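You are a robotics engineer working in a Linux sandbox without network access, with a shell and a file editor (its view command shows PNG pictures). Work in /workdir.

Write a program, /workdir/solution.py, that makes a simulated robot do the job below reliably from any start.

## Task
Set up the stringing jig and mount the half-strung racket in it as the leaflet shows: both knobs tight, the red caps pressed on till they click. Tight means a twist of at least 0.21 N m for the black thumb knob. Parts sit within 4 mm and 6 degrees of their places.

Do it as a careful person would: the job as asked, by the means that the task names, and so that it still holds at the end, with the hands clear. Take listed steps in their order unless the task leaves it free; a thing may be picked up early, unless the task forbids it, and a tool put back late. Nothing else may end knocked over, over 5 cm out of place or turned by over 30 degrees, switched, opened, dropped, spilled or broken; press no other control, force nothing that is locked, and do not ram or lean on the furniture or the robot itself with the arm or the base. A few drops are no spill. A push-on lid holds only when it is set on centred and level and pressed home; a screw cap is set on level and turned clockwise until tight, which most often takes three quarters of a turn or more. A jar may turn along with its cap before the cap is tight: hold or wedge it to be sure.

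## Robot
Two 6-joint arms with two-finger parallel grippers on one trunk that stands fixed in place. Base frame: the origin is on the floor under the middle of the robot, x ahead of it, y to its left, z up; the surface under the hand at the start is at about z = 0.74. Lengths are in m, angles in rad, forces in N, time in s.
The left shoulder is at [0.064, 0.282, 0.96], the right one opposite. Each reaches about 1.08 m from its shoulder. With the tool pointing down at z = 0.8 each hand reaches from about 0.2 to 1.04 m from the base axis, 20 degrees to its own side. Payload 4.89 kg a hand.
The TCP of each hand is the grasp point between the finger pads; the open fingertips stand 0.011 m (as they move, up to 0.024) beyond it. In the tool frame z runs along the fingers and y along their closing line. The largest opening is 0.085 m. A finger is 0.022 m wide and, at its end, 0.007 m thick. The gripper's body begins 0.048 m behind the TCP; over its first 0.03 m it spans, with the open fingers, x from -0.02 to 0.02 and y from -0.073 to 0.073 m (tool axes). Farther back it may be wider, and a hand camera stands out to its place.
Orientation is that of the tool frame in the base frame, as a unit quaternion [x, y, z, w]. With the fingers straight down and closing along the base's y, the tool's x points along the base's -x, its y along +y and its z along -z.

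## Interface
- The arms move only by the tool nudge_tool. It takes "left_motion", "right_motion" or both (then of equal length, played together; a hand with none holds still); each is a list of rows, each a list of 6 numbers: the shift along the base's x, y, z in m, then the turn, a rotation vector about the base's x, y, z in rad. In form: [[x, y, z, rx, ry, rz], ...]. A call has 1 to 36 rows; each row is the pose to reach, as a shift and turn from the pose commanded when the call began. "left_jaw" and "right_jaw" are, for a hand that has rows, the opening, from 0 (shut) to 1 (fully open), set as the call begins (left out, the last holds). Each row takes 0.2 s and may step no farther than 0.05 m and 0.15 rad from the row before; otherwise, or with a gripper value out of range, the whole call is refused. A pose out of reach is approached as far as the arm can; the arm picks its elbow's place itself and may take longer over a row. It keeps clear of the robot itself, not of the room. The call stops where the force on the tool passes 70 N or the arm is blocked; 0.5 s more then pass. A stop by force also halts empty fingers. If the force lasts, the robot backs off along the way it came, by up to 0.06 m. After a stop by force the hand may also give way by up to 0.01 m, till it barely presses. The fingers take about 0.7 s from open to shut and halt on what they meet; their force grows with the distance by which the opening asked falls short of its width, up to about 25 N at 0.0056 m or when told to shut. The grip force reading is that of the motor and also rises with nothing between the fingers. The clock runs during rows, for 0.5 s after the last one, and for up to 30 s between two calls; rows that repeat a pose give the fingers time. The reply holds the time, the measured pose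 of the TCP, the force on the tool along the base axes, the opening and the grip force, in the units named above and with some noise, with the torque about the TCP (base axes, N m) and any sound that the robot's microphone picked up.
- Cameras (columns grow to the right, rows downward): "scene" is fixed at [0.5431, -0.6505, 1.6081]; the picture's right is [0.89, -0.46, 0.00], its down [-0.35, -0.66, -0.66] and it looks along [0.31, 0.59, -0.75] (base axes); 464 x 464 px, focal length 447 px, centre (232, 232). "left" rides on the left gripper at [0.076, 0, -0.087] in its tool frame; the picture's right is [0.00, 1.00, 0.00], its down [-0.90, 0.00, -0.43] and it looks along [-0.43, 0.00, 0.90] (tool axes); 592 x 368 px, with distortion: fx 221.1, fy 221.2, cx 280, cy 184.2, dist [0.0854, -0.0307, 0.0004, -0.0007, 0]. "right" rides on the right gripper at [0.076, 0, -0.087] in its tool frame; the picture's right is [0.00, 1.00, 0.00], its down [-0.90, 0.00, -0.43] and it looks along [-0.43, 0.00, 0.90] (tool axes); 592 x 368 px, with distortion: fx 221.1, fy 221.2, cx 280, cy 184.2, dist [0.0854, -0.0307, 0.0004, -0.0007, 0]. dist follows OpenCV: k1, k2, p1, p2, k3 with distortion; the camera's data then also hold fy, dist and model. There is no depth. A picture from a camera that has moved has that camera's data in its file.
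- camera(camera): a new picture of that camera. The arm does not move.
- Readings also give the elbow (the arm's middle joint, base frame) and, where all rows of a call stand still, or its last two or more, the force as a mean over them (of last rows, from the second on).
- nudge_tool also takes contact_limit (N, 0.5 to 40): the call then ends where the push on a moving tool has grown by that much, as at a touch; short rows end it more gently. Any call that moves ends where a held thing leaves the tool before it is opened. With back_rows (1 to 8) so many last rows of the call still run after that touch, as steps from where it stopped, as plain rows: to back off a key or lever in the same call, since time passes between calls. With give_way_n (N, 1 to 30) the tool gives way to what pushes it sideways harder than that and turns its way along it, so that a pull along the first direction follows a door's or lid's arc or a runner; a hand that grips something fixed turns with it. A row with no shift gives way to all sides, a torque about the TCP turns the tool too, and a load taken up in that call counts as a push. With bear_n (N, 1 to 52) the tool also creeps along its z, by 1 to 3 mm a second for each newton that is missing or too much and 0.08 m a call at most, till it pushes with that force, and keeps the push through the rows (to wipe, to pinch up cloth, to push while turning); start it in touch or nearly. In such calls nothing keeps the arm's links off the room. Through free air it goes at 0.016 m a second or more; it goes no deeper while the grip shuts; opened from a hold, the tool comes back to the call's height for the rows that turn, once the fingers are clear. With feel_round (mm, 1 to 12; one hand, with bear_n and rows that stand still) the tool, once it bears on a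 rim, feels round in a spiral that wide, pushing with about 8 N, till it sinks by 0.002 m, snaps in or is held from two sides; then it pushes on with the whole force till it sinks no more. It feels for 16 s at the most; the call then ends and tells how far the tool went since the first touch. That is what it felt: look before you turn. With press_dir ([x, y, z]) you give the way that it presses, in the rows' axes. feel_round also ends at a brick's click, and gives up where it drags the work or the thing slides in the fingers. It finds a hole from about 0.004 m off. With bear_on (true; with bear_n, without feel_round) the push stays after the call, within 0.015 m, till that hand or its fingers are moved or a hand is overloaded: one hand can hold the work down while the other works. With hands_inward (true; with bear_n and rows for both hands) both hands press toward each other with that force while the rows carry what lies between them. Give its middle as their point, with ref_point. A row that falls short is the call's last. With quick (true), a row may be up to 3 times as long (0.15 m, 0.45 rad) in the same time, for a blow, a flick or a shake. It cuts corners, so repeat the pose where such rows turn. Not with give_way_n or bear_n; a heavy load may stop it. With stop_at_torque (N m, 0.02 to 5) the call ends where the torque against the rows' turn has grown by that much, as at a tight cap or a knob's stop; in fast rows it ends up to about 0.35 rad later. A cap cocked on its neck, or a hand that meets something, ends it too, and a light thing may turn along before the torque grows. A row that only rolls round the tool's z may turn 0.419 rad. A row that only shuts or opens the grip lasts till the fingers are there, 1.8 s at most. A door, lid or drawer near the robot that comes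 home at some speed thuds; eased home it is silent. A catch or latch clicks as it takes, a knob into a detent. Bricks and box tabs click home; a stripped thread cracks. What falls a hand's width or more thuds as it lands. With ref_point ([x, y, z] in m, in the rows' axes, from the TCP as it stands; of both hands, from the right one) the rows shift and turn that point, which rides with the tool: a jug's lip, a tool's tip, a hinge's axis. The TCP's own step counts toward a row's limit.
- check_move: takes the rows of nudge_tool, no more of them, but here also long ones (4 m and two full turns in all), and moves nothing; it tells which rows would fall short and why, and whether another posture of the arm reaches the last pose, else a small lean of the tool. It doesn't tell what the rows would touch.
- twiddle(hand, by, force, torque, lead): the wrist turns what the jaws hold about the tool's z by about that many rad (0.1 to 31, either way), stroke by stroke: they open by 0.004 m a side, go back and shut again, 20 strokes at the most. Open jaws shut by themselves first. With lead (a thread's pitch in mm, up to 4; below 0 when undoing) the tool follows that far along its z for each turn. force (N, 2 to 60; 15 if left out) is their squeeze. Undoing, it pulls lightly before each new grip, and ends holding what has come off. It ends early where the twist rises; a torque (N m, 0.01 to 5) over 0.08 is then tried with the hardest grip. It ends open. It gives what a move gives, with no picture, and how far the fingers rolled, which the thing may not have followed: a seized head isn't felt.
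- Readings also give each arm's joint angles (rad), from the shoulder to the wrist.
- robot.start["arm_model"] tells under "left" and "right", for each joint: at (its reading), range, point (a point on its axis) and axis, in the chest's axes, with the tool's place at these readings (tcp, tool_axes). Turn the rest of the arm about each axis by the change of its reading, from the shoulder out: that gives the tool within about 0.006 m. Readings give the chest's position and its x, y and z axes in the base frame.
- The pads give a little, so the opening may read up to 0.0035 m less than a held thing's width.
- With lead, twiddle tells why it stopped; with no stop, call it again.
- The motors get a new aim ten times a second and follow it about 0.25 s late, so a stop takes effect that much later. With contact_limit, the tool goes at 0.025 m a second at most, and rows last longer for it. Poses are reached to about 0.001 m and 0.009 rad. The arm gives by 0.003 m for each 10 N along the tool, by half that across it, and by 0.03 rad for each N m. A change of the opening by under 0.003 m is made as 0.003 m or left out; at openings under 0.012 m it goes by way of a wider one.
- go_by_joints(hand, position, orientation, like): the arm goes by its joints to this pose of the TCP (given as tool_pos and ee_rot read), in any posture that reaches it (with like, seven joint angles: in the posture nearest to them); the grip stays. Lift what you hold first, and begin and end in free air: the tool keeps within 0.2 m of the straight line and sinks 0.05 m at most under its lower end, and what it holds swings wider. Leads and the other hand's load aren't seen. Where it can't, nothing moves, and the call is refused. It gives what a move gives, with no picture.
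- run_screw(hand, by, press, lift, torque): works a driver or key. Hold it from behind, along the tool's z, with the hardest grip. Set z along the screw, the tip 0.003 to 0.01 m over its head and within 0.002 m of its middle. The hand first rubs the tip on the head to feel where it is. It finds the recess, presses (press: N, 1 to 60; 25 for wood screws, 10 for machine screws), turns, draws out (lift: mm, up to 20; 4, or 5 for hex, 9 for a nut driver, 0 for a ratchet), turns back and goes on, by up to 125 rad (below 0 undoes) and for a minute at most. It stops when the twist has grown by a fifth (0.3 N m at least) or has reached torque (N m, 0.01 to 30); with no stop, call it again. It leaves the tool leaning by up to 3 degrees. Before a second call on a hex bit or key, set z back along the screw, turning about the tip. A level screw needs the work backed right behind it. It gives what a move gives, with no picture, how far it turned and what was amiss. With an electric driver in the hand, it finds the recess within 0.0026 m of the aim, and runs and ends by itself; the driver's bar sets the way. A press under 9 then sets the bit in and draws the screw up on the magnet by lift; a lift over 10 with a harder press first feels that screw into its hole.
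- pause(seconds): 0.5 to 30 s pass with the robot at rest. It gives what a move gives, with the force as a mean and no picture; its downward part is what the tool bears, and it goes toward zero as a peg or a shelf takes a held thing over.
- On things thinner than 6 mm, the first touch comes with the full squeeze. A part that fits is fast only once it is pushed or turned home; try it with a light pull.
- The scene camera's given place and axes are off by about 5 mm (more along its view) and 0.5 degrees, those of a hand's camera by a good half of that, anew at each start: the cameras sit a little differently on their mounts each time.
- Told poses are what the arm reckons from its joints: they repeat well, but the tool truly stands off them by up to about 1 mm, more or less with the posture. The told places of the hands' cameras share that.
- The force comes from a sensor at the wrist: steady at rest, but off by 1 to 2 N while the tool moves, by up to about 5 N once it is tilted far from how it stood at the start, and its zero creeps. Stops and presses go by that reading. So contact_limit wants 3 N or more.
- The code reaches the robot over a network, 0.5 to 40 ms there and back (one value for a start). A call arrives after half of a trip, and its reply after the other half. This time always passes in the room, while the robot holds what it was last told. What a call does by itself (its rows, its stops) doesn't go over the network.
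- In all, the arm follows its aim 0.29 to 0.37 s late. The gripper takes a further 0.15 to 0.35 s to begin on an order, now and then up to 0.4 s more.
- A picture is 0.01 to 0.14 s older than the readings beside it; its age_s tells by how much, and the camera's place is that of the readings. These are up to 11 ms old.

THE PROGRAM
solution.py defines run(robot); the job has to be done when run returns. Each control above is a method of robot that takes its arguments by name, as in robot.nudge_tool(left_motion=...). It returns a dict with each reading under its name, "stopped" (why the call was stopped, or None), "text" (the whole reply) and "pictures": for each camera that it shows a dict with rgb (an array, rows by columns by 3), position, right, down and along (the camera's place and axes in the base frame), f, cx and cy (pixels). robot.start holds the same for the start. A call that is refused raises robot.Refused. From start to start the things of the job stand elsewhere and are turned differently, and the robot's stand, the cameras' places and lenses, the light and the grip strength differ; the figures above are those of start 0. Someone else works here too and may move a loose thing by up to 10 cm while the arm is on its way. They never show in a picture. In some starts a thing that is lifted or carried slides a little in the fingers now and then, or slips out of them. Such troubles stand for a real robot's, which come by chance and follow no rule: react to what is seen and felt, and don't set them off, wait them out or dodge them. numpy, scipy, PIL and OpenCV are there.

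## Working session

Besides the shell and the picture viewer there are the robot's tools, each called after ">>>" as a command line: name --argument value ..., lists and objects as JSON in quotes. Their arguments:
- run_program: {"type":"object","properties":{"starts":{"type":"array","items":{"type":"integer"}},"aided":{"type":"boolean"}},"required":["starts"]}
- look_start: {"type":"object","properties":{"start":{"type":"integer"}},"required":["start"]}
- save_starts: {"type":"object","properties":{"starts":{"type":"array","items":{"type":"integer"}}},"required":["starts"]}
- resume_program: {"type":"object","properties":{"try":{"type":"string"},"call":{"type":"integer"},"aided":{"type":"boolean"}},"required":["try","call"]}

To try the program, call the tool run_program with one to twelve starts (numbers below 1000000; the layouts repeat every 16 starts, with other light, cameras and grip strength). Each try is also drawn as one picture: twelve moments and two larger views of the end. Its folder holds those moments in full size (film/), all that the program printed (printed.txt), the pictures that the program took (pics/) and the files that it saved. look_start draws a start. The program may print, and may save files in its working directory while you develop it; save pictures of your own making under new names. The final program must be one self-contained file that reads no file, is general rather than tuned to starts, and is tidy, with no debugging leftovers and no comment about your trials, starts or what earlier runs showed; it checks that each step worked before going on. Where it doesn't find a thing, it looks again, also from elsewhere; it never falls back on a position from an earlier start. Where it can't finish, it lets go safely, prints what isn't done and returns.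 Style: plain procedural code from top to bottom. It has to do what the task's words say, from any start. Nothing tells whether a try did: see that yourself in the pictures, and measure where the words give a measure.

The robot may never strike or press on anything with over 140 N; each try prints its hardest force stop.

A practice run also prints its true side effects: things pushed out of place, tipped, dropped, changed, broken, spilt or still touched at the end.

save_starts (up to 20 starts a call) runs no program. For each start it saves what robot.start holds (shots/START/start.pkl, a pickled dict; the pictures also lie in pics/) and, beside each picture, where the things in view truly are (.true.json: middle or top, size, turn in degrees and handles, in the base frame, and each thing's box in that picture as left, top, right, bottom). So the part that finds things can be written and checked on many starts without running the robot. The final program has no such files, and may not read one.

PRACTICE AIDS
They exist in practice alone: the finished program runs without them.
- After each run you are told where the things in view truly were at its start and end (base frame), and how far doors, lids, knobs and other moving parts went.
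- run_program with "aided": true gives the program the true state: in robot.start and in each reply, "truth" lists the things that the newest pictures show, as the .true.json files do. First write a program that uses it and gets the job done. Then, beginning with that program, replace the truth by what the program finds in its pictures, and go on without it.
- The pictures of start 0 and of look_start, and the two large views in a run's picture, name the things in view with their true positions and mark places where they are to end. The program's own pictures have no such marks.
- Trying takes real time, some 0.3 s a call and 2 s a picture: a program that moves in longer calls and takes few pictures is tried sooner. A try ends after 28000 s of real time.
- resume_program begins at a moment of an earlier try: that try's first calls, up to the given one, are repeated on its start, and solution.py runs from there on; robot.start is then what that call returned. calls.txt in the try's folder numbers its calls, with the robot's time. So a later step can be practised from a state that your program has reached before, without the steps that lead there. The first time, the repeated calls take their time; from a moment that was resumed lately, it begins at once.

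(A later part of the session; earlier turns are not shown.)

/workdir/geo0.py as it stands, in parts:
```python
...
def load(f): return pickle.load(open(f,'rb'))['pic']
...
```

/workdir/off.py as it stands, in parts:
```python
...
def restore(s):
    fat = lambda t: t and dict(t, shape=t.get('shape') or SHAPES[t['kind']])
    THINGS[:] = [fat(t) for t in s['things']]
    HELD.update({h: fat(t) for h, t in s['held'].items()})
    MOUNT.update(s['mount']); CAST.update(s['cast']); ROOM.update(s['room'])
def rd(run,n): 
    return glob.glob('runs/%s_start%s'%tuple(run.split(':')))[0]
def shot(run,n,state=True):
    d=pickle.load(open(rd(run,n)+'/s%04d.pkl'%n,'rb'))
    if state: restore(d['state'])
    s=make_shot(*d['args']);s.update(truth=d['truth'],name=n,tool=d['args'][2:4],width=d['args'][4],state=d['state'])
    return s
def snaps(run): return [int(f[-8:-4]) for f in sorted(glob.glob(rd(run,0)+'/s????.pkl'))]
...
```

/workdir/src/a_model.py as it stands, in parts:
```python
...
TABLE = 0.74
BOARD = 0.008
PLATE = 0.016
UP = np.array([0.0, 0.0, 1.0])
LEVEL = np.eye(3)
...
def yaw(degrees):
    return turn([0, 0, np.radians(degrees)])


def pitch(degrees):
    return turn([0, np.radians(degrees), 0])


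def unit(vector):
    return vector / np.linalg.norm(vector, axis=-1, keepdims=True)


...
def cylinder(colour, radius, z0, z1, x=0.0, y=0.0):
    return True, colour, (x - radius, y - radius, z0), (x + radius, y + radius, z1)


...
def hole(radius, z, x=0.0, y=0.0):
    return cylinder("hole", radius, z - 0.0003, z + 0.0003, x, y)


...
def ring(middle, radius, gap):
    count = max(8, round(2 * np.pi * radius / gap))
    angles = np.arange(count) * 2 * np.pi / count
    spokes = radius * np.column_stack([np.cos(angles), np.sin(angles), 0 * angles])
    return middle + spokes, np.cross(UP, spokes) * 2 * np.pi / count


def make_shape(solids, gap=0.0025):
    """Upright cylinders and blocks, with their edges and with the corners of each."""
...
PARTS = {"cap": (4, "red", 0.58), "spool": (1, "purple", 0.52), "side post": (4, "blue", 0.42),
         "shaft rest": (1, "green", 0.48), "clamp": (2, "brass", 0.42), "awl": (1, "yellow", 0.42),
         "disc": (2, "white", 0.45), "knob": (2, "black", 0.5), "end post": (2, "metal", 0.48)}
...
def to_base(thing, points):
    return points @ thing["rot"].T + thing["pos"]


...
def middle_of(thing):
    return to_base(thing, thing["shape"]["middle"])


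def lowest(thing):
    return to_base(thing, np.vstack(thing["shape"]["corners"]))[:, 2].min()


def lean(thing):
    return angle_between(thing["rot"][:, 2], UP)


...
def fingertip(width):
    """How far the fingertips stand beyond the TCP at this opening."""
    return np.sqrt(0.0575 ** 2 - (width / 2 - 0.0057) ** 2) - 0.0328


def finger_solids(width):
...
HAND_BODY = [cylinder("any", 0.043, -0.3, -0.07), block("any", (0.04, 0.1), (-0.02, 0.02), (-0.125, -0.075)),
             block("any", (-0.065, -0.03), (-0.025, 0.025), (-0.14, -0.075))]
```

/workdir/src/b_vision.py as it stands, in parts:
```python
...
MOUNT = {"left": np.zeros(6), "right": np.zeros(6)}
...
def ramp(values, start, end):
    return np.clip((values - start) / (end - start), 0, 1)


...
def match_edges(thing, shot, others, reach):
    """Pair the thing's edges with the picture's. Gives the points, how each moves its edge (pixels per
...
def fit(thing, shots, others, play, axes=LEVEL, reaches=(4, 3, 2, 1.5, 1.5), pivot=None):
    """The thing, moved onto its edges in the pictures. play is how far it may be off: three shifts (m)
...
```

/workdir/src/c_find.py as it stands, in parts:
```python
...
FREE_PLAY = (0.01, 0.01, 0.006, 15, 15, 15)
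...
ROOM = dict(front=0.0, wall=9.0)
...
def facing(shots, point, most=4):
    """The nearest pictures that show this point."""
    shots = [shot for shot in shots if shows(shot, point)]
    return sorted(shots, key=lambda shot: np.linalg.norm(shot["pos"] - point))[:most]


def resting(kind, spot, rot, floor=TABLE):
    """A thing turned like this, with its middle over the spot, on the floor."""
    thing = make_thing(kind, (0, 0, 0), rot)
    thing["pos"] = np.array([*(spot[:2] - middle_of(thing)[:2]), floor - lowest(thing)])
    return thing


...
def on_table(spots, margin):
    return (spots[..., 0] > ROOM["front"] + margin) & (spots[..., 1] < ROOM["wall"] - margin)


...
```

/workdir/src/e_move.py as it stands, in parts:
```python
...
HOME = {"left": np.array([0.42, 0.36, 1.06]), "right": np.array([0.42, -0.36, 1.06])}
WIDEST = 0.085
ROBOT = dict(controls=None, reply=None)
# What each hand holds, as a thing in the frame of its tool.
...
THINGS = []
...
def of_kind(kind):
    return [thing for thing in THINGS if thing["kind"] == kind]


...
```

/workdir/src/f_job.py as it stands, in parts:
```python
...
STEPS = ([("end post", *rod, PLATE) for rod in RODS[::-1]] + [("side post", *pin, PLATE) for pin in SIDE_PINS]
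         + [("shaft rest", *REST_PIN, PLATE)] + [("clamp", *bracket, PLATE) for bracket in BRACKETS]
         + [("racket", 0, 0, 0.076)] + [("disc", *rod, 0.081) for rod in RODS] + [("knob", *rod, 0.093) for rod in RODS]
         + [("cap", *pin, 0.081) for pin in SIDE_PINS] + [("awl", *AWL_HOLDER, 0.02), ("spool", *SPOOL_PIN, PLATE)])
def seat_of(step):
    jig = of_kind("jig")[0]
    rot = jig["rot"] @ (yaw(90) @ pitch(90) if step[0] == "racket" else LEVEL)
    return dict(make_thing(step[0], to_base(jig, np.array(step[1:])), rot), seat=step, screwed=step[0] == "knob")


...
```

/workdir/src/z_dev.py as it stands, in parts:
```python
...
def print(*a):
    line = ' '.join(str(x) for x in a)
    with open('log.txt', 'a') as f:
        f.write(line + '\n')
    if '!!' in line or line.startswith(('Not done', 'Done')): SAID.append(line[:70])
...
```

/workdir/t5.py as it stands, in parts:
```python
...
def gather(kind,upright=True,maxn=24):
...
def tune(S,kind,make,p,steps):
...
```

View /workdir/v/a.png

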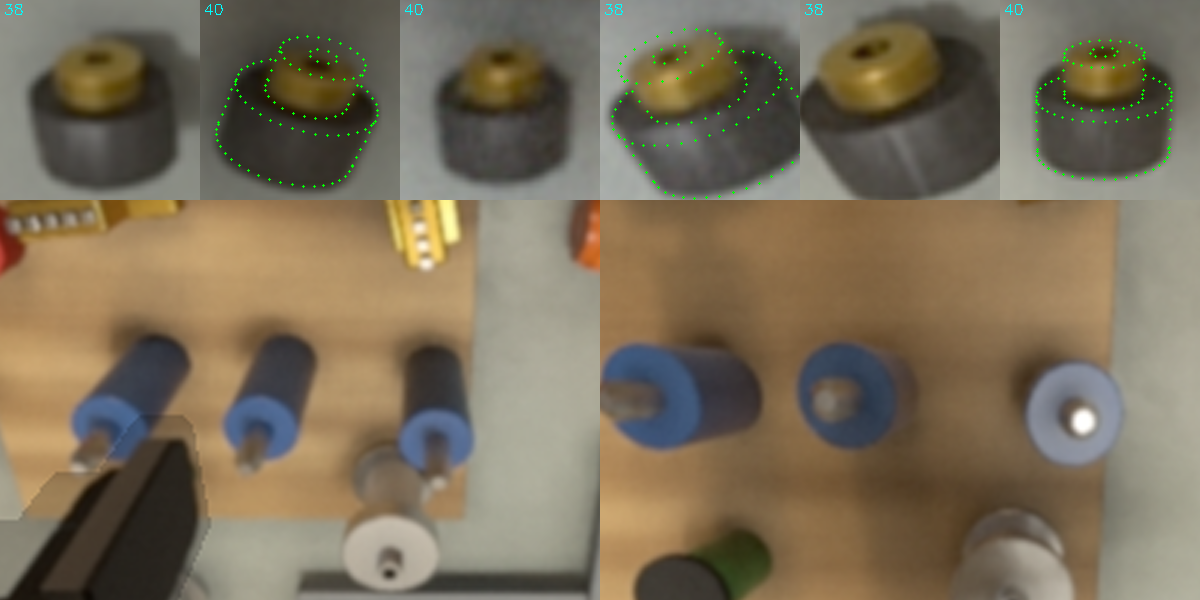

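```bash
cd /workdir && cat > t6.py <<'EOF'
from t5 import *
U=gather('knob',maxn=16);L=[]
for r in('010:23','010:26','010:28','010:30','010:31'):
    restore(pickle.load(open(rd(r,0)+'/cp00.pkl','rb')))
    k=[t for t in of_kind('knob') if lean(t)>40][0]
    L.append((k,facing([shot(r,n,False) for n in snaps(r)[2:]],middle_of(k),3),{h:m.copy() for h,m in MOUNT.items()}))
import t5
up=t5.score
def score(S,kind,shape):
    tot=[];leans=[]
    for k,sh,m in L:
        MOUNT.update(m);t=fit(dict(k,shape=shape),sh,[],FREE_PLAY);leans.append(lean(t))
        for s in sh:
            _,_,off,cl,ln=match_edges(t,s,[],2);tot.append((cl*ln*np.exp(-(off/0.7)**2)).sum()/ln.sum())
    score.leans=np.round(leans)
    return (np.mean(tot)+up(S,kind,shape))/2
t5.score=score
mk=lambda r,z0,z1,rb,zb:make_shape([cylinder("brass",rb,zb,z0),cylinder("black",r,z0,z1),hole(.003,zb)])
tune(U,'knob',mk,(0.0155,0.009,0.024,0.009,0.001),(0.0003,0.001,0.001,0.0005,0.001));print(score.leans)
EOF
python t6.py
cat > src/d_plan.py <<'EOF'


# ---------------------------------------------------------------- planning grips

HANDS = ("left", "right")
DOWN = np.diag([-1.0, 1.0, -1.0])
SHOULDER = {"left": np.array([0.06, 0.42, 0.96]), "right": np.array([0.06, -0.42, 0.96])}
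OUTWARD = {"left": 1, "right": -1}
REACH = 0.806
ROLL_LIMIT = 2.95
TRAVEL = TABLE + 0.128
GAP = 0.004
MARGINS = (0.0015, 0.003, 0.005, 0.008, 0.012)
CROWDING = (np.inf, 2.0, 0.9, 0.3, 0.1, 0.0)
REGRIP_COST = 1.2
CELL = 0.001
MAP_CORNER = np.array([0.3, -0.75])
MAP_SIZE = (1000, 1600)

# For each kind: the width gripped, and three heights above its foot: where the fingertips pass its axis in
# a deep and in a shallow grip from above, and where the middle of the pads lies in a grip from the side.
GRIPS = {"end post": (0.04, 0.039, 0.046, 0.048), "side post": (0.028, 0.028, 0.04, 0.042),
         "shaft rest": (0.03, 0.042, 0.048, 0.05), "clamp": (0.014, 0.033, 0.042, 0.044),
         "disc": (0.042, 0.002, 0.0045, 0.012), "knob": (0.032, 0.009, 0.014, 0.017),
         "cap": (0.03, 0.0065, 0.011, 0.0145), "awl": (0.015, 0.06, 0.07, 0.075),
         "spool": (0.048, 0.008, 0.015, 0.015), "racket": (0.0075, -0.22, -0.24, -0.22)}


def wrist(hand, pos, fingers):
    """The arm for a tool at pos that points along fingers: its two wrist joints, the forearm's end and its axis."""
    joint = pos - 0.242 * fingers
    x, y = (joint[..., k] - SHOULDER[hand][k] for k in (0, 1))
    heading = np.arctan2(y, x) + OUTWARD[hand] * np.arcsin(np.minimum(1, 0.134 / np.hypot(x, y)))
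    across = np.stack([-np.sin(heading), np.cos(heading), 0 * heading], -1)
    axis = unit(np.cross(fingers, across))
    return joint, joint - 0.1 * axis, joint - 0.1 * axis + 0.134 * OUTWARD[hand] * across, axis


def roll_of(hand, pos, rot):
    axis = wrist(hand, pos, rot[..., 2])[3]
    return np.arctan2((axis * rot[..., 1]).sum(-1), -(axis * rot[..., 0]).sum(-1))


def with_roll(hand, pos, fingers, roll):
    axis = wrist(hand, pos, fingers)[3]
    x = np.sin(roll) * np.cross(axis, fingers) - np.cos(roll) * axis
    return np.column_stack([x, np.cross(fingers, x), fingers])


def stretch(hand, pos, rot):
    """How far the arm is stretched at these poses; 9 where the wrist or the wall forbids a pose."""
    joint, inner, forearm, _ = wrist(hand, pos, rot[..., 2])
    sideways = abs((unit(forearm - inner) * rot[..., 2]).sum(-1))
    allowed = ((abs(roll_of(hand, pos, rot)) < ROLL_LIMIT) & (sideways < 0.85)
               & (np.maximum(forearm, joint + 0.02)[..., 1] < ROOM["wall"] - 0.055))
    return np.where(allowed, np.linalg.norm(forearm - SHOULDER[hand], axis=-1), 9)


def skin(solids, gap):
    """Points all over the surface of these solids."""
    points = []
    for is_round, _, low, high in solids:
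        if is_round:
            points += [ring(UP * z, high[0], gap)[0] for z in np.arange(low[2], high[2] + gap, 2 * gap)]
        else:
            ticks = [np.linspace(a, b, int(np.ceil((b - a) / gap)) + 1) for a, b in zip(low, high)]
            cloud = np.stack(np.meshgrid(*ticks), -1).reshape(-1, 3)
            points.append(cloud[((cloud == low) | (cloud == high)).any(1)])
    return np.vstack(points)


BODY_SKIN = skin(HAND_BODY, 0.008)
BALL = unit(np.vstack([ring(UP * z, 1, 0.3)[0] for z in (0, -0.5, -1.2, -4)]))


@functools.cache
def finger_skin(width):
    """Points on the fingers, opened to pass a thing of this width and shut on it."""
    fingers = finger_solids(min(width + 2 * GAP, WIDEST))
    return np.vstack([skin(fingers[:4] + finger_solids(width)[:2], 0.004), skin(fingers[4:], 0.007)])


def arm_skin(hand, pos, rot):
    """Points on the hand's body, the wrist and the lower end of the forearm."""
    joint, inner, forearm, _ = wrist(hand, pos, rot[:, 2])
    half = (SHOULDER[hand] - forearm) / 2
    to_elbow = unit(half + UP * np.sqrt(max(0.408 ** 2 - half @ half, 0)))
    return np.vstack([BODY_SKIN @ rot.T + pos] + [point + 0.062 * BALL for point in (joint, inner, (inner + forearm) / 2)]
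                     + [forearm + along * to_elbow + 0.055 * BALL for along in (0, 0.07, 0.14, 0.21)])


def way_out(rot):
    """The steepest way up on which the pads slide along the thing between them."""
    return unit(UP - rot[2, 1] * rot[:, 1])


def height_maps(things):
    """The height of the table and of these things, once for each of the MARGINS kept round them."""
    flat, tall = np.full(MAP_SIZE, TABLE, np.float32), np.zeros(MAP_SIZE, np.float32)
    flat[:max(0, int((ROOM["front"] - 0.015 - MAP_CORNER[0]) / CELL))] = TABLE - 0.05
    solids = [(to_base(thing, corners), thing["kind"]) for thing in things for corners in thing["shape"]["corners"]]
    for corners, kind in sorted(solids, key=lambda solid: solid[0][:, 2].max()):
        top = corners[:, 2].max()
        cells = np.round((corners[:, :2] - MAP_CORNER) / CELL).astype(np.int32)[:, ::-1]
        is_flat = kind in ("board", "jig") and top < TABLE + PLATE + 0.002
        cv2.fillConvexPoly(flat if is_flat else tall, cv2.convexHull(cells.copy()), float(top))
    tall[:, int((min(ROOM["wall"], 0.84) - 0.005 - MAP_CORNER[1]) / CELL):] = 2
    flat = cv2.dilate(flat, np.ones((5, 5))) + 0.0008
    discs = [cv2.getStructuringElement(cv2.MORPH_ELLIPSE, (2 * round(margin / CELL) + 1,) * 2) for margin in MARGINS]
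    return np.array([np.maximum(flat, cv2.dilate(tall, disc) + margin) for disc, margin in zip(discs, MARGINS)])


def crowding(maps, points):
    """The cost of how close these points come to anything, all the way straight up."""
    x, y = np.clip((points[:, :2] - MAP_CORNER) / CELL + 0.5, 0, np.array(MAP_SIZE) - 1).astype(int).T
    return CROWDING[(maps[:, x, y] <= points[:, 2]).all(1).sum()]


@functools.cache
def grips_for(kind):
    """Ways to hold this kind, with the tool's poses in the part's own frame: by grip, then by turn about its axis."""
    width, deep, shallow, middle = GRIPS[kind]
    if kind == "racket":
        options = [(width, height, side * tilt, [90 - 90 * side], 0.1 * (height == shallow) + ((tilt - 90) / 35) ** 2)
                   for height in (deep, shallow) for side in (1, -1) for tilt in (90, 80, 100, 70, 110)]
    else:
        faces = [(width, [90, 270]), (0.03, [0, 180])] if kind == "clamp" else [(width, range(0, 360, 10))]
        forms = [(height, tilt, extra) for height, extra in ((deep, 0), (shallow, 0.6))
                 for tilt in (0, 8, 15, 22, 30, 38, 45, -8, -15, -22, -30, -38, -45)]
        forms += [(middle, side * tilt, 0) for tilt in (55, 62, 70, 80, 90, 105, 120) for side in (1, -1)]
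        options = [(width, height, tilt, spins, extra + (min(abs(tilt), 60) / 40) ** 2 + 0.1 * (tilt < 0))
                   for width, spins in faces for height, tilt, extra in forms]
    grips = []
    for width, height, tilt, spins, cost in options:
        if abs(tilt) > 45:
            crossing = (0, 0, fingertip(width) - 0.0052)
        else:
            crossing = (0.005 * np.clip(tilt / 15, -1, 1), 0, fingertip(width))
            height = max(height, min(height, deep) + 0.005 * np.sin(np.radians(abs(tilt))))
        rots = np.array([yaw(spin) @ pitch(-tilt) @ DOWN for spin in spins])
        grips.append(dict(width=width, height=height, tilt=tilt, cost=cost, rots=rots, places=UP * height - rots @ crossing))
    return {key: np.array([grip[key] for grip in grips]) for key in grips[0]}


def tool_for(thing, grip, way):
    grips = grips_for(thing["kind"])
    return to_base(thing, grips["places"][grip, way]), thing["rot"] @ grips["rots"][grip, way]


def efforts_at(thing):
    """By hand, grip and turn: the cost of reaching the thing, if nothing were in the way."""
    grips = grips_for(thing["kind"])
    pos, rot = tool_for(thing, slice(None), slice(None))
    slant = np.degrees(np.arccos(np.clip(-rot[..., 2, 2], -1, 1)))
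    common = grips["cost"][:, None] / 2 + 0.3 * (slant / 45) ** 2 + 5 * rot[..., 2, 1] ** 2
    for failed in thing.get("failed", []):
        common += 1.5 * ((rot * failed).sum((2, 3)) > 2.85)
    common[(slant > 82) | (abs(rot[..., 2, 1]) > 0.45)] = np.inf
    if thing.get("screwed"):
        common[grips["tilt"] != 0] = np.inf
    efforts = []
    for hand in HANDS:
        span = np.maximum(stretch(hand, pos, rot), stretch(hand, pos + UP * max(0, TRAVEL - lowest(thing)), rot) - 0.004)
        efforts.append(np.where(span > REACH, np.inf, common + 0.1 * abs(roll_of(hand, pos, rot)) + 0.3 * ramp(span, 0.77, REACH)))
    return np.array(efforts)


def best_way(thing, side, grip, efforts, maps):
    """The cost and the turn of the best way to the thing for this hand and grip, past what stands round it."""
    fingers = finger_skin(grips_for(thing["kind"])["width"][grip])
    best = np.inf, 0
    for way in np.argsort(efforts[side, grip]):
        if efforts[side, grip, way] >= best[0]:
            break
        pos, rot = tool_for(thing, grip, way)
        stations = (0, 0.015, 0.03) if abs(rot[2, 1]) > 0.04 else (0,)
        cost = crowding(maps, np.vstack([fingers @ rot.T + pos + along * way_out(rot) for along in stations]))
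        if cost < np.inf:
            best = min(best, (efforts[side, grip, way] + max(cost, crowding(maps, arm_skin(HANDS[side], pos, rot))), way))
    return best


def parking_spots(thing, maps, lying):
    """Places on the bare table or a board where the thing could stand or lie for a while, well clear of all else."""
    rots = ([yaw(way) @ pitch(90) for way in range(0, 360, 60)] if lying
            else [yaw(spin) for spin in ((0, 90) if thing["kind"] == "clamp" else (0,))])
    radius = thing["shape"]["radius"] if lying else thing["shape"]["high"][:, :2].max()
    heights, square = maps[0], np.ones((2 * round((radius + 0.01) / CELL) + 1,) * 2)
    level = (cv2.dilate(heights, square) - cv2.erode(heights, square) < 0.001) & (heights < TABLE + BOARD + 0.002)
    cells = np.argwhere(level[::6, ::6]) * 6
    floors = np.where(heights[tuple(cells.T)] > TABLE + BOARD / 2, TABLE + BOARD, TABLE)
    spots = np.column_stack([cells * CELL + MAP_CORNER, floors])
    spots = spots[on_table(spots, 0.08 if lying else 0.045) & (spots[:, 0] < 1.0) & (spots[:, 1] > -0.5)]
    chosen = []
    while len(spots):
        chosen.append(spots[0])
        spots = spots[np.linalg.norm(spots - spots[0], axis=1) > (0.09 if lying else 0.045)]
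    return [resting(thing["kind"], spot, rot, spot[2]) for spot in chosen for rot in rots]


def cheapest_route(costs, tolls):
    """costs holds, by place and hold, what it takes to get there. The first place is the start, the second the
    goal; at the others the hold may be changed, for a toll. Gives the total and the (place, hold) pairs passed."""
    ahead, stages = costs[1], []
    for _ in range(2):
        onward = costs + ahead
        by_way_of = costs + (onward.min(1) + tolls)[:, None]
        stages.insert(0, (by_way_of.min(0) < ahead, by_way_of.argmin(0), onward.argmin(1)))
        ahead = np.minimum(ahead, by_way_of.min(0))
    route = [(0, (costs[0] + ahead).argmin())]
    for pays, spot, new_hold in stages:
        hold = route[-1][1]
        if pays[hold]:
            route += [(spot[hold], hold), (spot[hold], new_hold[spot[hold]])]
    return (costs[0] + ahead).min(), route + [(1, route[-1][1])]


def plan_by(places, maps):
    """The first carry on the best route from the first of these places to the second."""
    efforts = [efforts_at(place) for place in places]
    costs = np.array([effort.min(2).ravel() for effort in efforts])
    tolls = np.array([np.inf] * 2 + [REGRIP_COST + 0.5 * np.linalg.norm(spot["pos"] - places[0]["pos"]) for spot in places[2:]])
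    ways, count = {}, efforts[0].shape[1]
    while True:
        total, route = cheapest_route(costs, tolls)
        unchecked = [stop for stop in route if stop not in ways]
        if total == np.inf:
            return dict(cost=total)
        if not unchecked:
            side, grip = divmod(route[0][1], count)
            return dict(cost=total, hand=HANDS[side], grip=grip, thing=places[0], start=ways[route[0]],
                        goal=places[route[1][0]], end=ways[route[1]])
        for place, hold in unchecked:
            costs[place, hold], ways[place, hold] = best_way(places[place], *divmod(hold, count), efforts[place], maps)


def plan_move(thing, goal, things):
    """The first carry on the thing's way to the goal: straight there, or to a place where it is gripped anew."""
    maps = height_maps([other for other in things if other is not thing])
    plan = plan_by([thing, goal], maps)
    if plan["cost"] > REGRIP_COST + 0.6 and thing["kind"] != "racket":
        spots = parking_spots(thing, maps, False) if thing["kind"] != "awl" else []
        plan = plan_by([thing, goal] + spots + (parking_spots(thing, maps, True) if lean(thing) > 45 else []), maps)
    return plan


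def cost_of(plan):
    return plan["cost"]
EOF
python - <<'EOF'
s=open('/workdir/src/a_model.py').read()
s=s.replace("UP = np.array","WIDEST = 0.085\nUP = np.array")
open('/workdir/src/a_model.py','w').write(s)
s=open('/workdir/src/e_move.py').read()
s=s.replace("WIDEST = 0.085\n","")
open('/workdir/src/e_move.py','w').write(s)
EOF
cat > t3.py <<'EOF'
from off import *
def dry(a):
    restore(pickle.load(open(rd(a,0)+'/cp00.pkl','rb')))
    for t in THINGS:
        if t['kind'] in PARTS and (lean(t)>170 or t['kind'] in('awl','knob') and lean(t)<12): t.update(resting(t['kind'],middle_of(t),LEVEL,round((lowest(t)-TABLE)/BOARD)*BOARD+TABLE if t['kind']!='awl' else TABLE+0.012))
    t0=time.time();out=[];worst=0
    for step in STEPS:
        for k in range(4):
            t1=time.time()
            plans=[plan_move(t,seat_of(step),THINGS) for t in of_kind(step[0]) if not t.get('seat')]
            worst=max(worst,time.time()-t1)
            p=min(plans,key=cost_of)
            if p['cost']==np.inf:
                t=[t for t in of_kind(step[0]) if not t.get('seat')][0]
                out.append('%s FAIL(%.3f,%.3f l%.0f)'%(step[0],*middle_of(t)[:2],lean(t)));t.update(seat_of(step));break
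            g=grips_for(step[0]);seat=p['goal'].get('seat')
            if p['cost']>1.7 or not seat or k: out.append('%s %s%d%s %.1f%s'%(step[0].split()[0],p['hand'][0].upper(),g['tilt'][p['grip']],'s'*(13<=p['grip']%40<26),p['cost'],'' if seat else '@%s%.2f,%.2f'%('L'*int(lean(p['goal'])>45),*p['goal']['pos'][:2])))
            p['thing'].update(p['goal'])
            if seat:break
    print(a[4:],'%.0fs/%.0f'%(time.time()-t0,worst),' | '.join(out),flush=True)
if __name__=='__main__':
    for a in sys.argv[1:]: dry(a)
EOF
(python t3.py 010:{16,20,22,23,24,25} 009:{17,18} > v/o1.txt 2>&1 &  python t3.py 010:{26,27,28,29,30,31} 009:{19,21} > v/o2.txt 2>&1; wait); cat v/o1.txt v/o2.txt
```

```text
start 0.631
1 0.669 [0.0155 0.008  0.024  0.009  0.001 ]
0.5 0.689 [0.0153 0.0075 0.024  0.0087 0.001 ]
0.25 0.689 [0.0153 0.0075 0.024  0.0087 0.001 ]
[89. 89. 86. 89. 89.]
Traceback (most recent call last):
  File "/workdir/t3.py", line 22, in <module>
    for a in sys.argv[1:]: dry(a)
                           ~~~^^^
  File "/workdir/t3.py", line 17, in dry
    if p['cost']>1.7 or not seat or k: out.append('%s %s%d%s %.1f%s'%(step[0].split()[0],p['hand'][0].upper(),g['tilt'][p['grip']],'s'*(13<=p['grip']%40<26),p['cost'],'' if seat else '@%s%.2f,%.2f'%('L'*int(lean(p['goal'])>45),*p['goal']['pos'][:2])))
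                                                                                                                                   ~~~^^~~~~~~~~~~~~~~~~~~~~
TypeError: can't multiply sequence by non-int of type 'numpy.bool'
Traceback (most recent call last):
  File "/workdir/t3.py", line 22, in <module>
    for a in sys.argv[1:]: dry(a)
                           ~~~^^^
  File "/workdir/t3.py", line 17, in dry
    if p['cost']>1.7 or not seat or k: out.append('%s %s%d%s %.1f%s'%(step[0].split()[0],p['hand'][0].upper(),g['tilt'][p['grip']],'s'*(13<=p['grip']%40<26),p['cost'],'' if seat else '@%s%.2f,%.2f'%('L'*int(lean(p['goal'])>45),*p['goal']['pos'][:2])))
                                                                                                                                   ~~~^^~~~~~~~~~~~~~~~~~~~~
TypeError: can't multiply sequence by non-int of type 'numpy.bool'
```

```bash
cd /workdir && ls -la . src && wc -l src/* && cat build.py && cat src/a_model.py
```

```text
.:
total 196
drwxr-xr-x  8 agent agent  4096 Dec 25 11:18 .
drwxr-xr-x 22 root  root   4096 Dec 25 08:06 ..
-rw-r--r--  1 agent agent   655 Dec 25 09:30 build.py
-rw-r--r--  1 agent agent  3052 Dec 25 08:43 col0.py
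-rw-r--r--  1 agent agent   724 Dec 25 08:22 crop.py
-rw-r--r--  1 agent agent  1387 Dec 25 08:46 g1.py
-rw-r--r--  1 agent agent  1452 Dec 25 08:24 geo0.py
-rw-r--r--  1 agent agent  2187 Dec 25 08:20 lib0.py
-rw-r--r--  1 agent agent   966 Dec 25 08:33 m1.py
-rw-r--r--  1 agent agent  1967 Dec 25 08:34 m2.py
-rw-r--r--  1 agent agent  2221 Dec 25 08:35 m3.py
-rw-r--r--  1 agent agent  4994 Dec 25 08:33 meas0.py
-rw-r--r--  1 agent agent   528 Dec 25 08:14 mont.py
-rw-r--r--  1 agent agent  2539 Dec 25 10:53 off.py
drwxr-xr-x  2 agent agent  4096 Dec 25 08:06 pics
-rw-r--r--  1 agent agent   719 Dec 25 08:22 pm.py
drwxr-xr-x 32 agent agent  4096 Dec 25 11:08 runs
drwxr-xr-x 18 agent agent  4096 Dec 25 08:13 shots
-rw-r--r--  1 agent agent 69747 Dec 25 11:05 solution.py
drwxr-xr-x  2 agent agent  4096 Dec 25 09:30 src
drwxr-xr-x  3 agent agent  4096 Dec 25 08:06 start0
-rw-r--r--  1 agent agent  1017 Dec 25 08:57 t1.py
-rw-r--r--  1 agent agent   845 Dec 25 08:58 t2.py
-rw-r--r--  1 agent agent  1376 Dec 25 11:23 t3.py
-rw-r--r--  1 agent agent   649 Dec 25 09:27 t4.py
-rw-r--r--  1 agent agent  2028 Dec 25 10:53 t5.py
-rw-r--r--  1 agent agent   935 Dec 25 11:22 t6.py
-rw-r--r--  1 agent agent  2592 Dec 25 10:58 t7.py
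-rw-r--r--  1 agent agent  1050 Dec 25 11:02 t8.py
-rw-r--r--  1 agent agent   999 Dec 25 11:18 t9.py
drwxr-xr-x  2 agent agent  4096 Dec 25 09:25 v

src:
total 100
drwxr-xr-x 2 agent agent  4096 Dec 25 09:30 .
drwxr-xr-x 8 agent agent  4096 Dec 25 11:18 ..
-rw-r--r-- 1 agent agent 10486 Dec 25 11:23 a_model.py
-rw-r--r-- 1 agent agent 16091 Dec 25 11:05 b_vision.py
-rw-r--r-- 1 agent agent 11334 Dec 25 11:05 c_find.py
-rw-r--r-- 1 agent agent 12819 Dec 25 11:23 d_plan.py
-rw-r--r-- 1 agent agent  5315 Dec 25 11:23 e_move.py
-rw-r--r-- 1 agent agent 10840 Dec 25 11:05 f_job.py
-rw-r--r-- 1 agent agent  4275 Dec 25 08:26 vis0.py
-rw-r--r-- 1 agent agent  5715 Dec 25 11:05 z_dev.py
  223 src/a_model.py
  309 src/b_vision.py
  229 src/c_find.py
  248 src/d_plan.py
  129 src/e_move.py
  266 src/f_job.py
   72 src/vis0.py
  111 src/z_dev.py
 1587 total
import sys,pickle,zlib,base64
# usage: build.py final | build.py dev [until] [checkpoint.pkl]
s=''.join(open('src/%s.py'%n).read() for n in('a_model','b_vision','c_find','d_plan','e_move','f_job'))
if sys.argv[1]=='dev':
    until=int(sys.argv[2]) if len(sys.argv)>2 else 99
    res=None
    if len(sys.argv)>3:
        d=pickle.load(open(sys.argv[3],'rb'));d=d.get('state',d);print('resume at call',d['calls'])
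        res=base64.b64encode(zlib.compress(pickle.dumps(d))).decode()
    s+=open('src/z_dev.py').read()+'\nUNTIL=%d\nRESUME=%r\n'%(until,res)
open('solution.py','w').write(s);compile(s,'solution.py','exec');print(len(s.splitlines()),'lines')
"""Set up the stringing jig and mount the racket in it, in the order of the leaflet.

Every thing is a dict with a kind, a position (the middle of its foot) and a rotation. Things are
found by fitting the edges of their shapes to the pictures of the hand cameras. Each grip is
planned against these shapes, and each step is checked by touch and by a new picture.
"""
import functools
import itertools

import cv2
import numpy as np
from scipy import ndimage
from scipy.spatial.transform import Rotation

# ---------------------------------------------------------------- shapes

TABLE = 0.74
BOARD = 0.008
PLATE = 0.016
WIDEST = 0.085
UP = np.array([0.0, 0.0, 1.0])
LEVEL = np.eye(3)


def turn(vector):
    return Rotation.from_rotvec(vector).as_matrix()


def yaw(degrees):
    return turn([0, 0, np.radians(degrees)])


def pitch(degrees):
    return turn([0, np.radians(degrees), 0])


def unit(vector):
    return vector / np.linalg.norm(vector, axis=-1, keepdims=True)


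def angle_between(a, b):
    return np.degrees(np.arccos(np.clip(unit(a) @ unit(b), -1, 1)))


def cylinder(colour, radius, z0, z1, x=0.0, y=0.0):
    return True, colour, (x - radius, y - radius, z0), (x + radius, y + radius, z1)


def block(colour, xs, ys, zs):
    return False, colour, (min(xs), min(ys), min(zs)), (max(xs), max(ys), max(zs))


def hole(radius, z, x=0.0, y=0.0):
    return cylinder("hole", radius, z - 0.0003, z + 0.0003, x, y)


def spaced(a, b, gap):
    """Points about gap apart between a and b, and the vectors from one to the next."""
    a, b = np.array(a, float), np.array(b, float)
    count = max(1, round(np.linalg.norm(b - a) / gap))
    return a + np.outer((np.arange(count) + 0.5) / count, b - a), np.tile((b - a) / count, (count, 1))


def ring(middle, radius, gap):
    count = max(8, round(2 * np.pi * radius / gap))
    angles = np.arange(count) * 2 * np.pi / count
    spokes = radius * np.column_stack([np.cos(angles), np.sin(angles), 0 * angles])
    return middle + spokes, np.cross(UP, spokes) * 2 * np.pi / count


def make_shape(solids, gap=0.0025):
    """Upright cylinders and blocks, with their edges and with the corners of each."""
    lines, corners = [], []
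    for is_round, colour, low, high in solids:
        if is_round:
            ends = [np.array([(low[0] + high[0]) / 2, (low[1] + high[1]) / 2, z]) for z in (low[2], high[2])]
            rims = [ring(end, (high[0] - low[0]) / 2, gap) for end in ends]
            lines += rims
            corners.append(np.vstack([rim[0] for rim in rims]))
        else:
            points = np.array([(x, y, z) for x, _, _ in (low, high) for _, y, _ in (low, high)
                               for _, _, z in (low, high)])
            lines += [spaced(points[i], points[i + k], gap) for i in range(8) for k in (1, 2, 4) if not i & k]
            corners.append(points)
    low, high = (np.array([solid[k] for solid in solids]) for k in (2, 3))
    return dict(round=np.array([solid[0] for solid in solids]), colours=np.array([solid[1] for solid in solids]),
                low=low, high=high, corners=corners, gap=gap, middle=(low.min(0) + high.max(0)) / 2,
                radius=np.linalg.norm(high.max(0) - low.min(0)) / 2,
                points=np.vstack([line[0] for line in lines]), steps=np.vstack([line[1] for line in lines]))


RODS = [(0.0, -0.111), (0.0, 0.111)]
SIDE_PINS = [(0.0921, 0.075), (0.0921, -0.0713), (-0.0921, 0.075), (-0.0921, -0.0713)]
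BRACKETS = [(-0.022, 0.035), (0.022, -0.035)]
REST_PIN = (0.0, -0.285)
SPOOL_PIN = (-0.062, 0.172)
AWL_HOLDER = (0.062, 0.172)


def jig_solids():
    solids = [block("any", (-0.1115, 0.1115), (-0.149, 0.2085), (0, PLATE)),
              block("any", (-0.0177, 0.0177), (-0.3024, -0.149), (0, PLATE)),
              block("any", (-0.107, -0.0886), (-0.05, 0.05), (PLATE - 0.001, PLATE + 0.0001)),
              cylinder("any", 0.0036, PLATE, 0.048, *SPOOL_PIN),
              cylinder("any", 0.0078, PLATE, 0.066, *AWL_HOLDER), hole(0.0025, 0.066, *AWL_HOLDER)]
    solids += [cylinder("any", 0.0027, PLATE, 0.105, *rod) for rod in RODS]
    solids += [cylinder("any", 0.0036, PLATE, 0.036, *pin) for pin in SIDE_PINS + [REST_PIN]]
    for x, y in BRACKETS:
        for end in (-1, 1):
            solids.append(block("any", (x - 0.0165, x + 0.0165), (y + end * 0.0225, y + end * 0.0255), (PLATE, 0.022)))
            solids += [block("any", (x + side * 0.0135, x + side * 0.0165), (y + end * 0.0082, y + end * 0.0225),
                             (PLATE, 0.022)) for side in (-1, 1)]
    return solids


def racket_shape():
    """The racket has its z along the shaft, from the middle of the head, and its x across the strings."""
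    angles = np.linspace(0, 2 * np.pi, 160, endpoint=False)
    power = np.where(np.sin(angles) > 0, 2.4, 2.2)
    spokes = (abs(np.cos(angles)) ** power + abs(np.sin(angles)) ** power) ** (-1 / power)
    frame = spokes[:, None] * np.column_stack([0 * angles, 0.097 * np.cos(angles), 0.1255 * np.sin(angles)])
    shape = make_shape([cylinder("orange", 0.014, -0.5415, -0.36), cylinder("any", 0.0036, -0.33, -0.13)], 0.004)
    whole = make_shape([cylinder("orange", 0.014, -0.5415, -0.36), cylinder("any", 0.0036, -0.36, -0.13)]
                       + [block("any", *zip(point - 0.003, point + 0.003)) for point in frame[::2]])
    return dict(whole, points=shape["points"], steps=shape["steps"], frame=frame, gap=0.004)


SHAPES = {
    "jig": make_shape(jig_solids(), 0.004),
    "racket": racket_shape(),
    "end post": make_shape([cylinder("metal", 0.0198, 0, 0.008), cylinder("metal", 0.0128, 0.008, 0.045),
                            cylinder("metal", 0.0198, 0.045, 0.055), cylinder("metal", 0.0053, 0.055, 0.065),
                            hole(0.0033, 0), hole(0.0033, 0.065)]),
    "side post": make_shape([cylinder("blue", 0.0137, 0, 0.055), cylinder("metal", 0.0049, 0.055, 0.0742),
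                             cylinder("metal", 0.0024, 0.0742, 0.079), hole(0.0045, 0)]),
    "shaft rest": make_shape([cylinder("green", 0.0118, 0, 0.05), cylinder("black", 0.0148, 0.05, 0.056),
                              hole(0.0045, 0)]),
    "clamp": make_shape([block("brass", (-0.0128, 0.0128), (-0.0218, 0.0218), (0, 0.012)),
                         cylinder("brass", 0.0048, 0.012, 0.03),
                         block("brass", (-0.0068, 0.0068), (-0.0148, 0.0148), (0.03, 0.054)),
                         block("any", (-0.002, 0.002), (-0.0138, 0.0138), (0.054, 0.058))]),
    "disc": make_shape([cylinder("white", 0.0208, 0, 0.009), cylinder("white", 0.0098, 0.009, 0.0115),
                        hole(0.003, 0), hole(0.003, 0.0115)]),
    "knob": make_shape([cylinder("brass", 0.009, 0, 0.01), cylinder("black", 0.0155, 0.01, 0.024), hole(0.003, 0)]),
    "cap": make_shape([cylinder("red", 0.0148, 0, 0.018), hole(0.005, 0)]),
    "awl": make_shape([cylinder("any", 0.0011, 0, 0.046), cylinder("yellow", 0.0042, 0.046, 0.0515),
                       cylinder("yellow", 0.0072, 0.0515, 0.093), cylinder("yellow", 0.0047, 0.093, 0.098)]),
    "awl stand": make_shape([cylinder("any", 0.0108, 0, 0.0495)]),
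    "leaflet": make_shape([block("any", (0, 0.001), (-0.21, 0.21), (0, 0.297))], 0.006),
    "spool": make_shape([cylinder("purple", 0.0238, 0, 0.026), hole(0.0045, 0), hole(0.0045, 0.026)]),
}

# For each kind of loose part: how many there are, the colour to look for, and the score of a fit beyond doubt.
PARTS = {"cap": (4, "red", 0.58), "spool": (1, "purple", 0.52), "side post": (4, "blue", 0.42),
         "shaft rest": (1, "green", 0.48), "clamp": (2, "brass", 0.42), "awl": (1, "yellow", 0.42),
         "disc": (2, "white", 0.45), "knob": (2, "black", 0.5), "end post": (2, "metal", 0.48)}


def make_thing(kind, pos, rot=LEVEL, shape=None):
    return dict(kind=kind, shape=shape or SHAPES[kind], pos=np.array(pos, float), rot=rot)


def to_base(thing, points):
    return points @ thing["rot"].T + thing["pos"]


def to_own(thing, points):
    return (points - thing["pos"]) @ thing["rot"]


def middle_of(thing):
    return to_base(thing, thing["shape"]["middle"])


def lowest(thing):
    return to_base(thing, np.vstack(thing["shape"]["corners"]))[:, 2].min()


def lean(thing):
    return angle_between(thing["rot"][:, 2], UP)


def first_hits(shape, eye, rays, shrink=0.0):
    """For rays from the eye: where each first meets the shape (in ray lengths), and which solid that is."""
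    low, high = (shape["low"] + shrink - eye).T[..., None], (shape["high"] - shrink - eye).T[..., None]
    rays = np.where(abs(rays) < 1e-9, 1e-9, rays).T.copy()[:, None]
    a, b = low / rays, high / rays
    enter, leave = np.minimum(a, b).max(0), np.maximum(a, b).min(0)
    (x, y, _), (radius, _, _) = (low + high)[:, shape["round"]] / 2, (high - low)[:, shape["round"]] / 2
    square = rays[0] ** 2 + rays[1] ** 2
    along = (rays[0] * x + rays[1] * y) / square
    half = np.sqrt(np.maximum(along ** 2 - (x * x + y * y - radius ** 2) / square, 0))
    enter[shape["round"]] = np.maximum(enter[shape["round"]], along - half)
    leave[shape["round"]] = np.minimum(leave[shape["round"]], along + half)
    enter[(leave <= enter) | (enter <= 0)] = np.inf
    return enter.min(0), enter.argmin(0)


def distances(shape, points):
    """Distance of each point from the shape, below zero inside it."""
    over = abs(points[:, None] - (shape["low"] + shape["high"]) / 2)
    over[:, shape["round"], 0] = np.hypot(over[:, shape["round"], 0], over[:, shape["round"], 1])
    over[:, shape["round"], 1] = -1
    over -= (shape["high"] - shape["low"]) / 2
    return (np.linalg.norm(np.maximum(over, 0), axis=2) + np.minimum(over.max(2), 0)).min(1)


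def fingertip(width):
    """How far the fingertips stand beyond the TCP at this opening."""
    return np.sqrt(0.0575 ** 2 - (width / 2 - 0.0057) ** 2) - 0.0328


def finger_solids(width):
    tip, inner = fingertip(width), width / 2
    links = [(0.011, inner, inner + 0.0075, tip - 0.0375, tip),
             (0.011, inner + 0.007, inner + 0.0145, tip - 0.045, tip - 0.016),
             (0.0195, inner + 0.002, inner + 0.033, tip - 0.062, tip - 0.036),
             (0.02, 0, min(0.073, inner + 0.052), -0.095, -0.048)]
    return [block("any", (-x, x), (side * y0, side * y1), (z0, z1)) for x, y0, y1, z0, z1 in links for side in (-1, 1)]


HAND_BODY = [cylinder("any", 0.043, -0.3, -0.07), block("any", (0.04, 0.1), (-0.02, 0.02), (-0.125, -0.075)),
             block("any", (-0.065, -0.03), (-0.025, 0.025), (-0.14, -0.075))]
```

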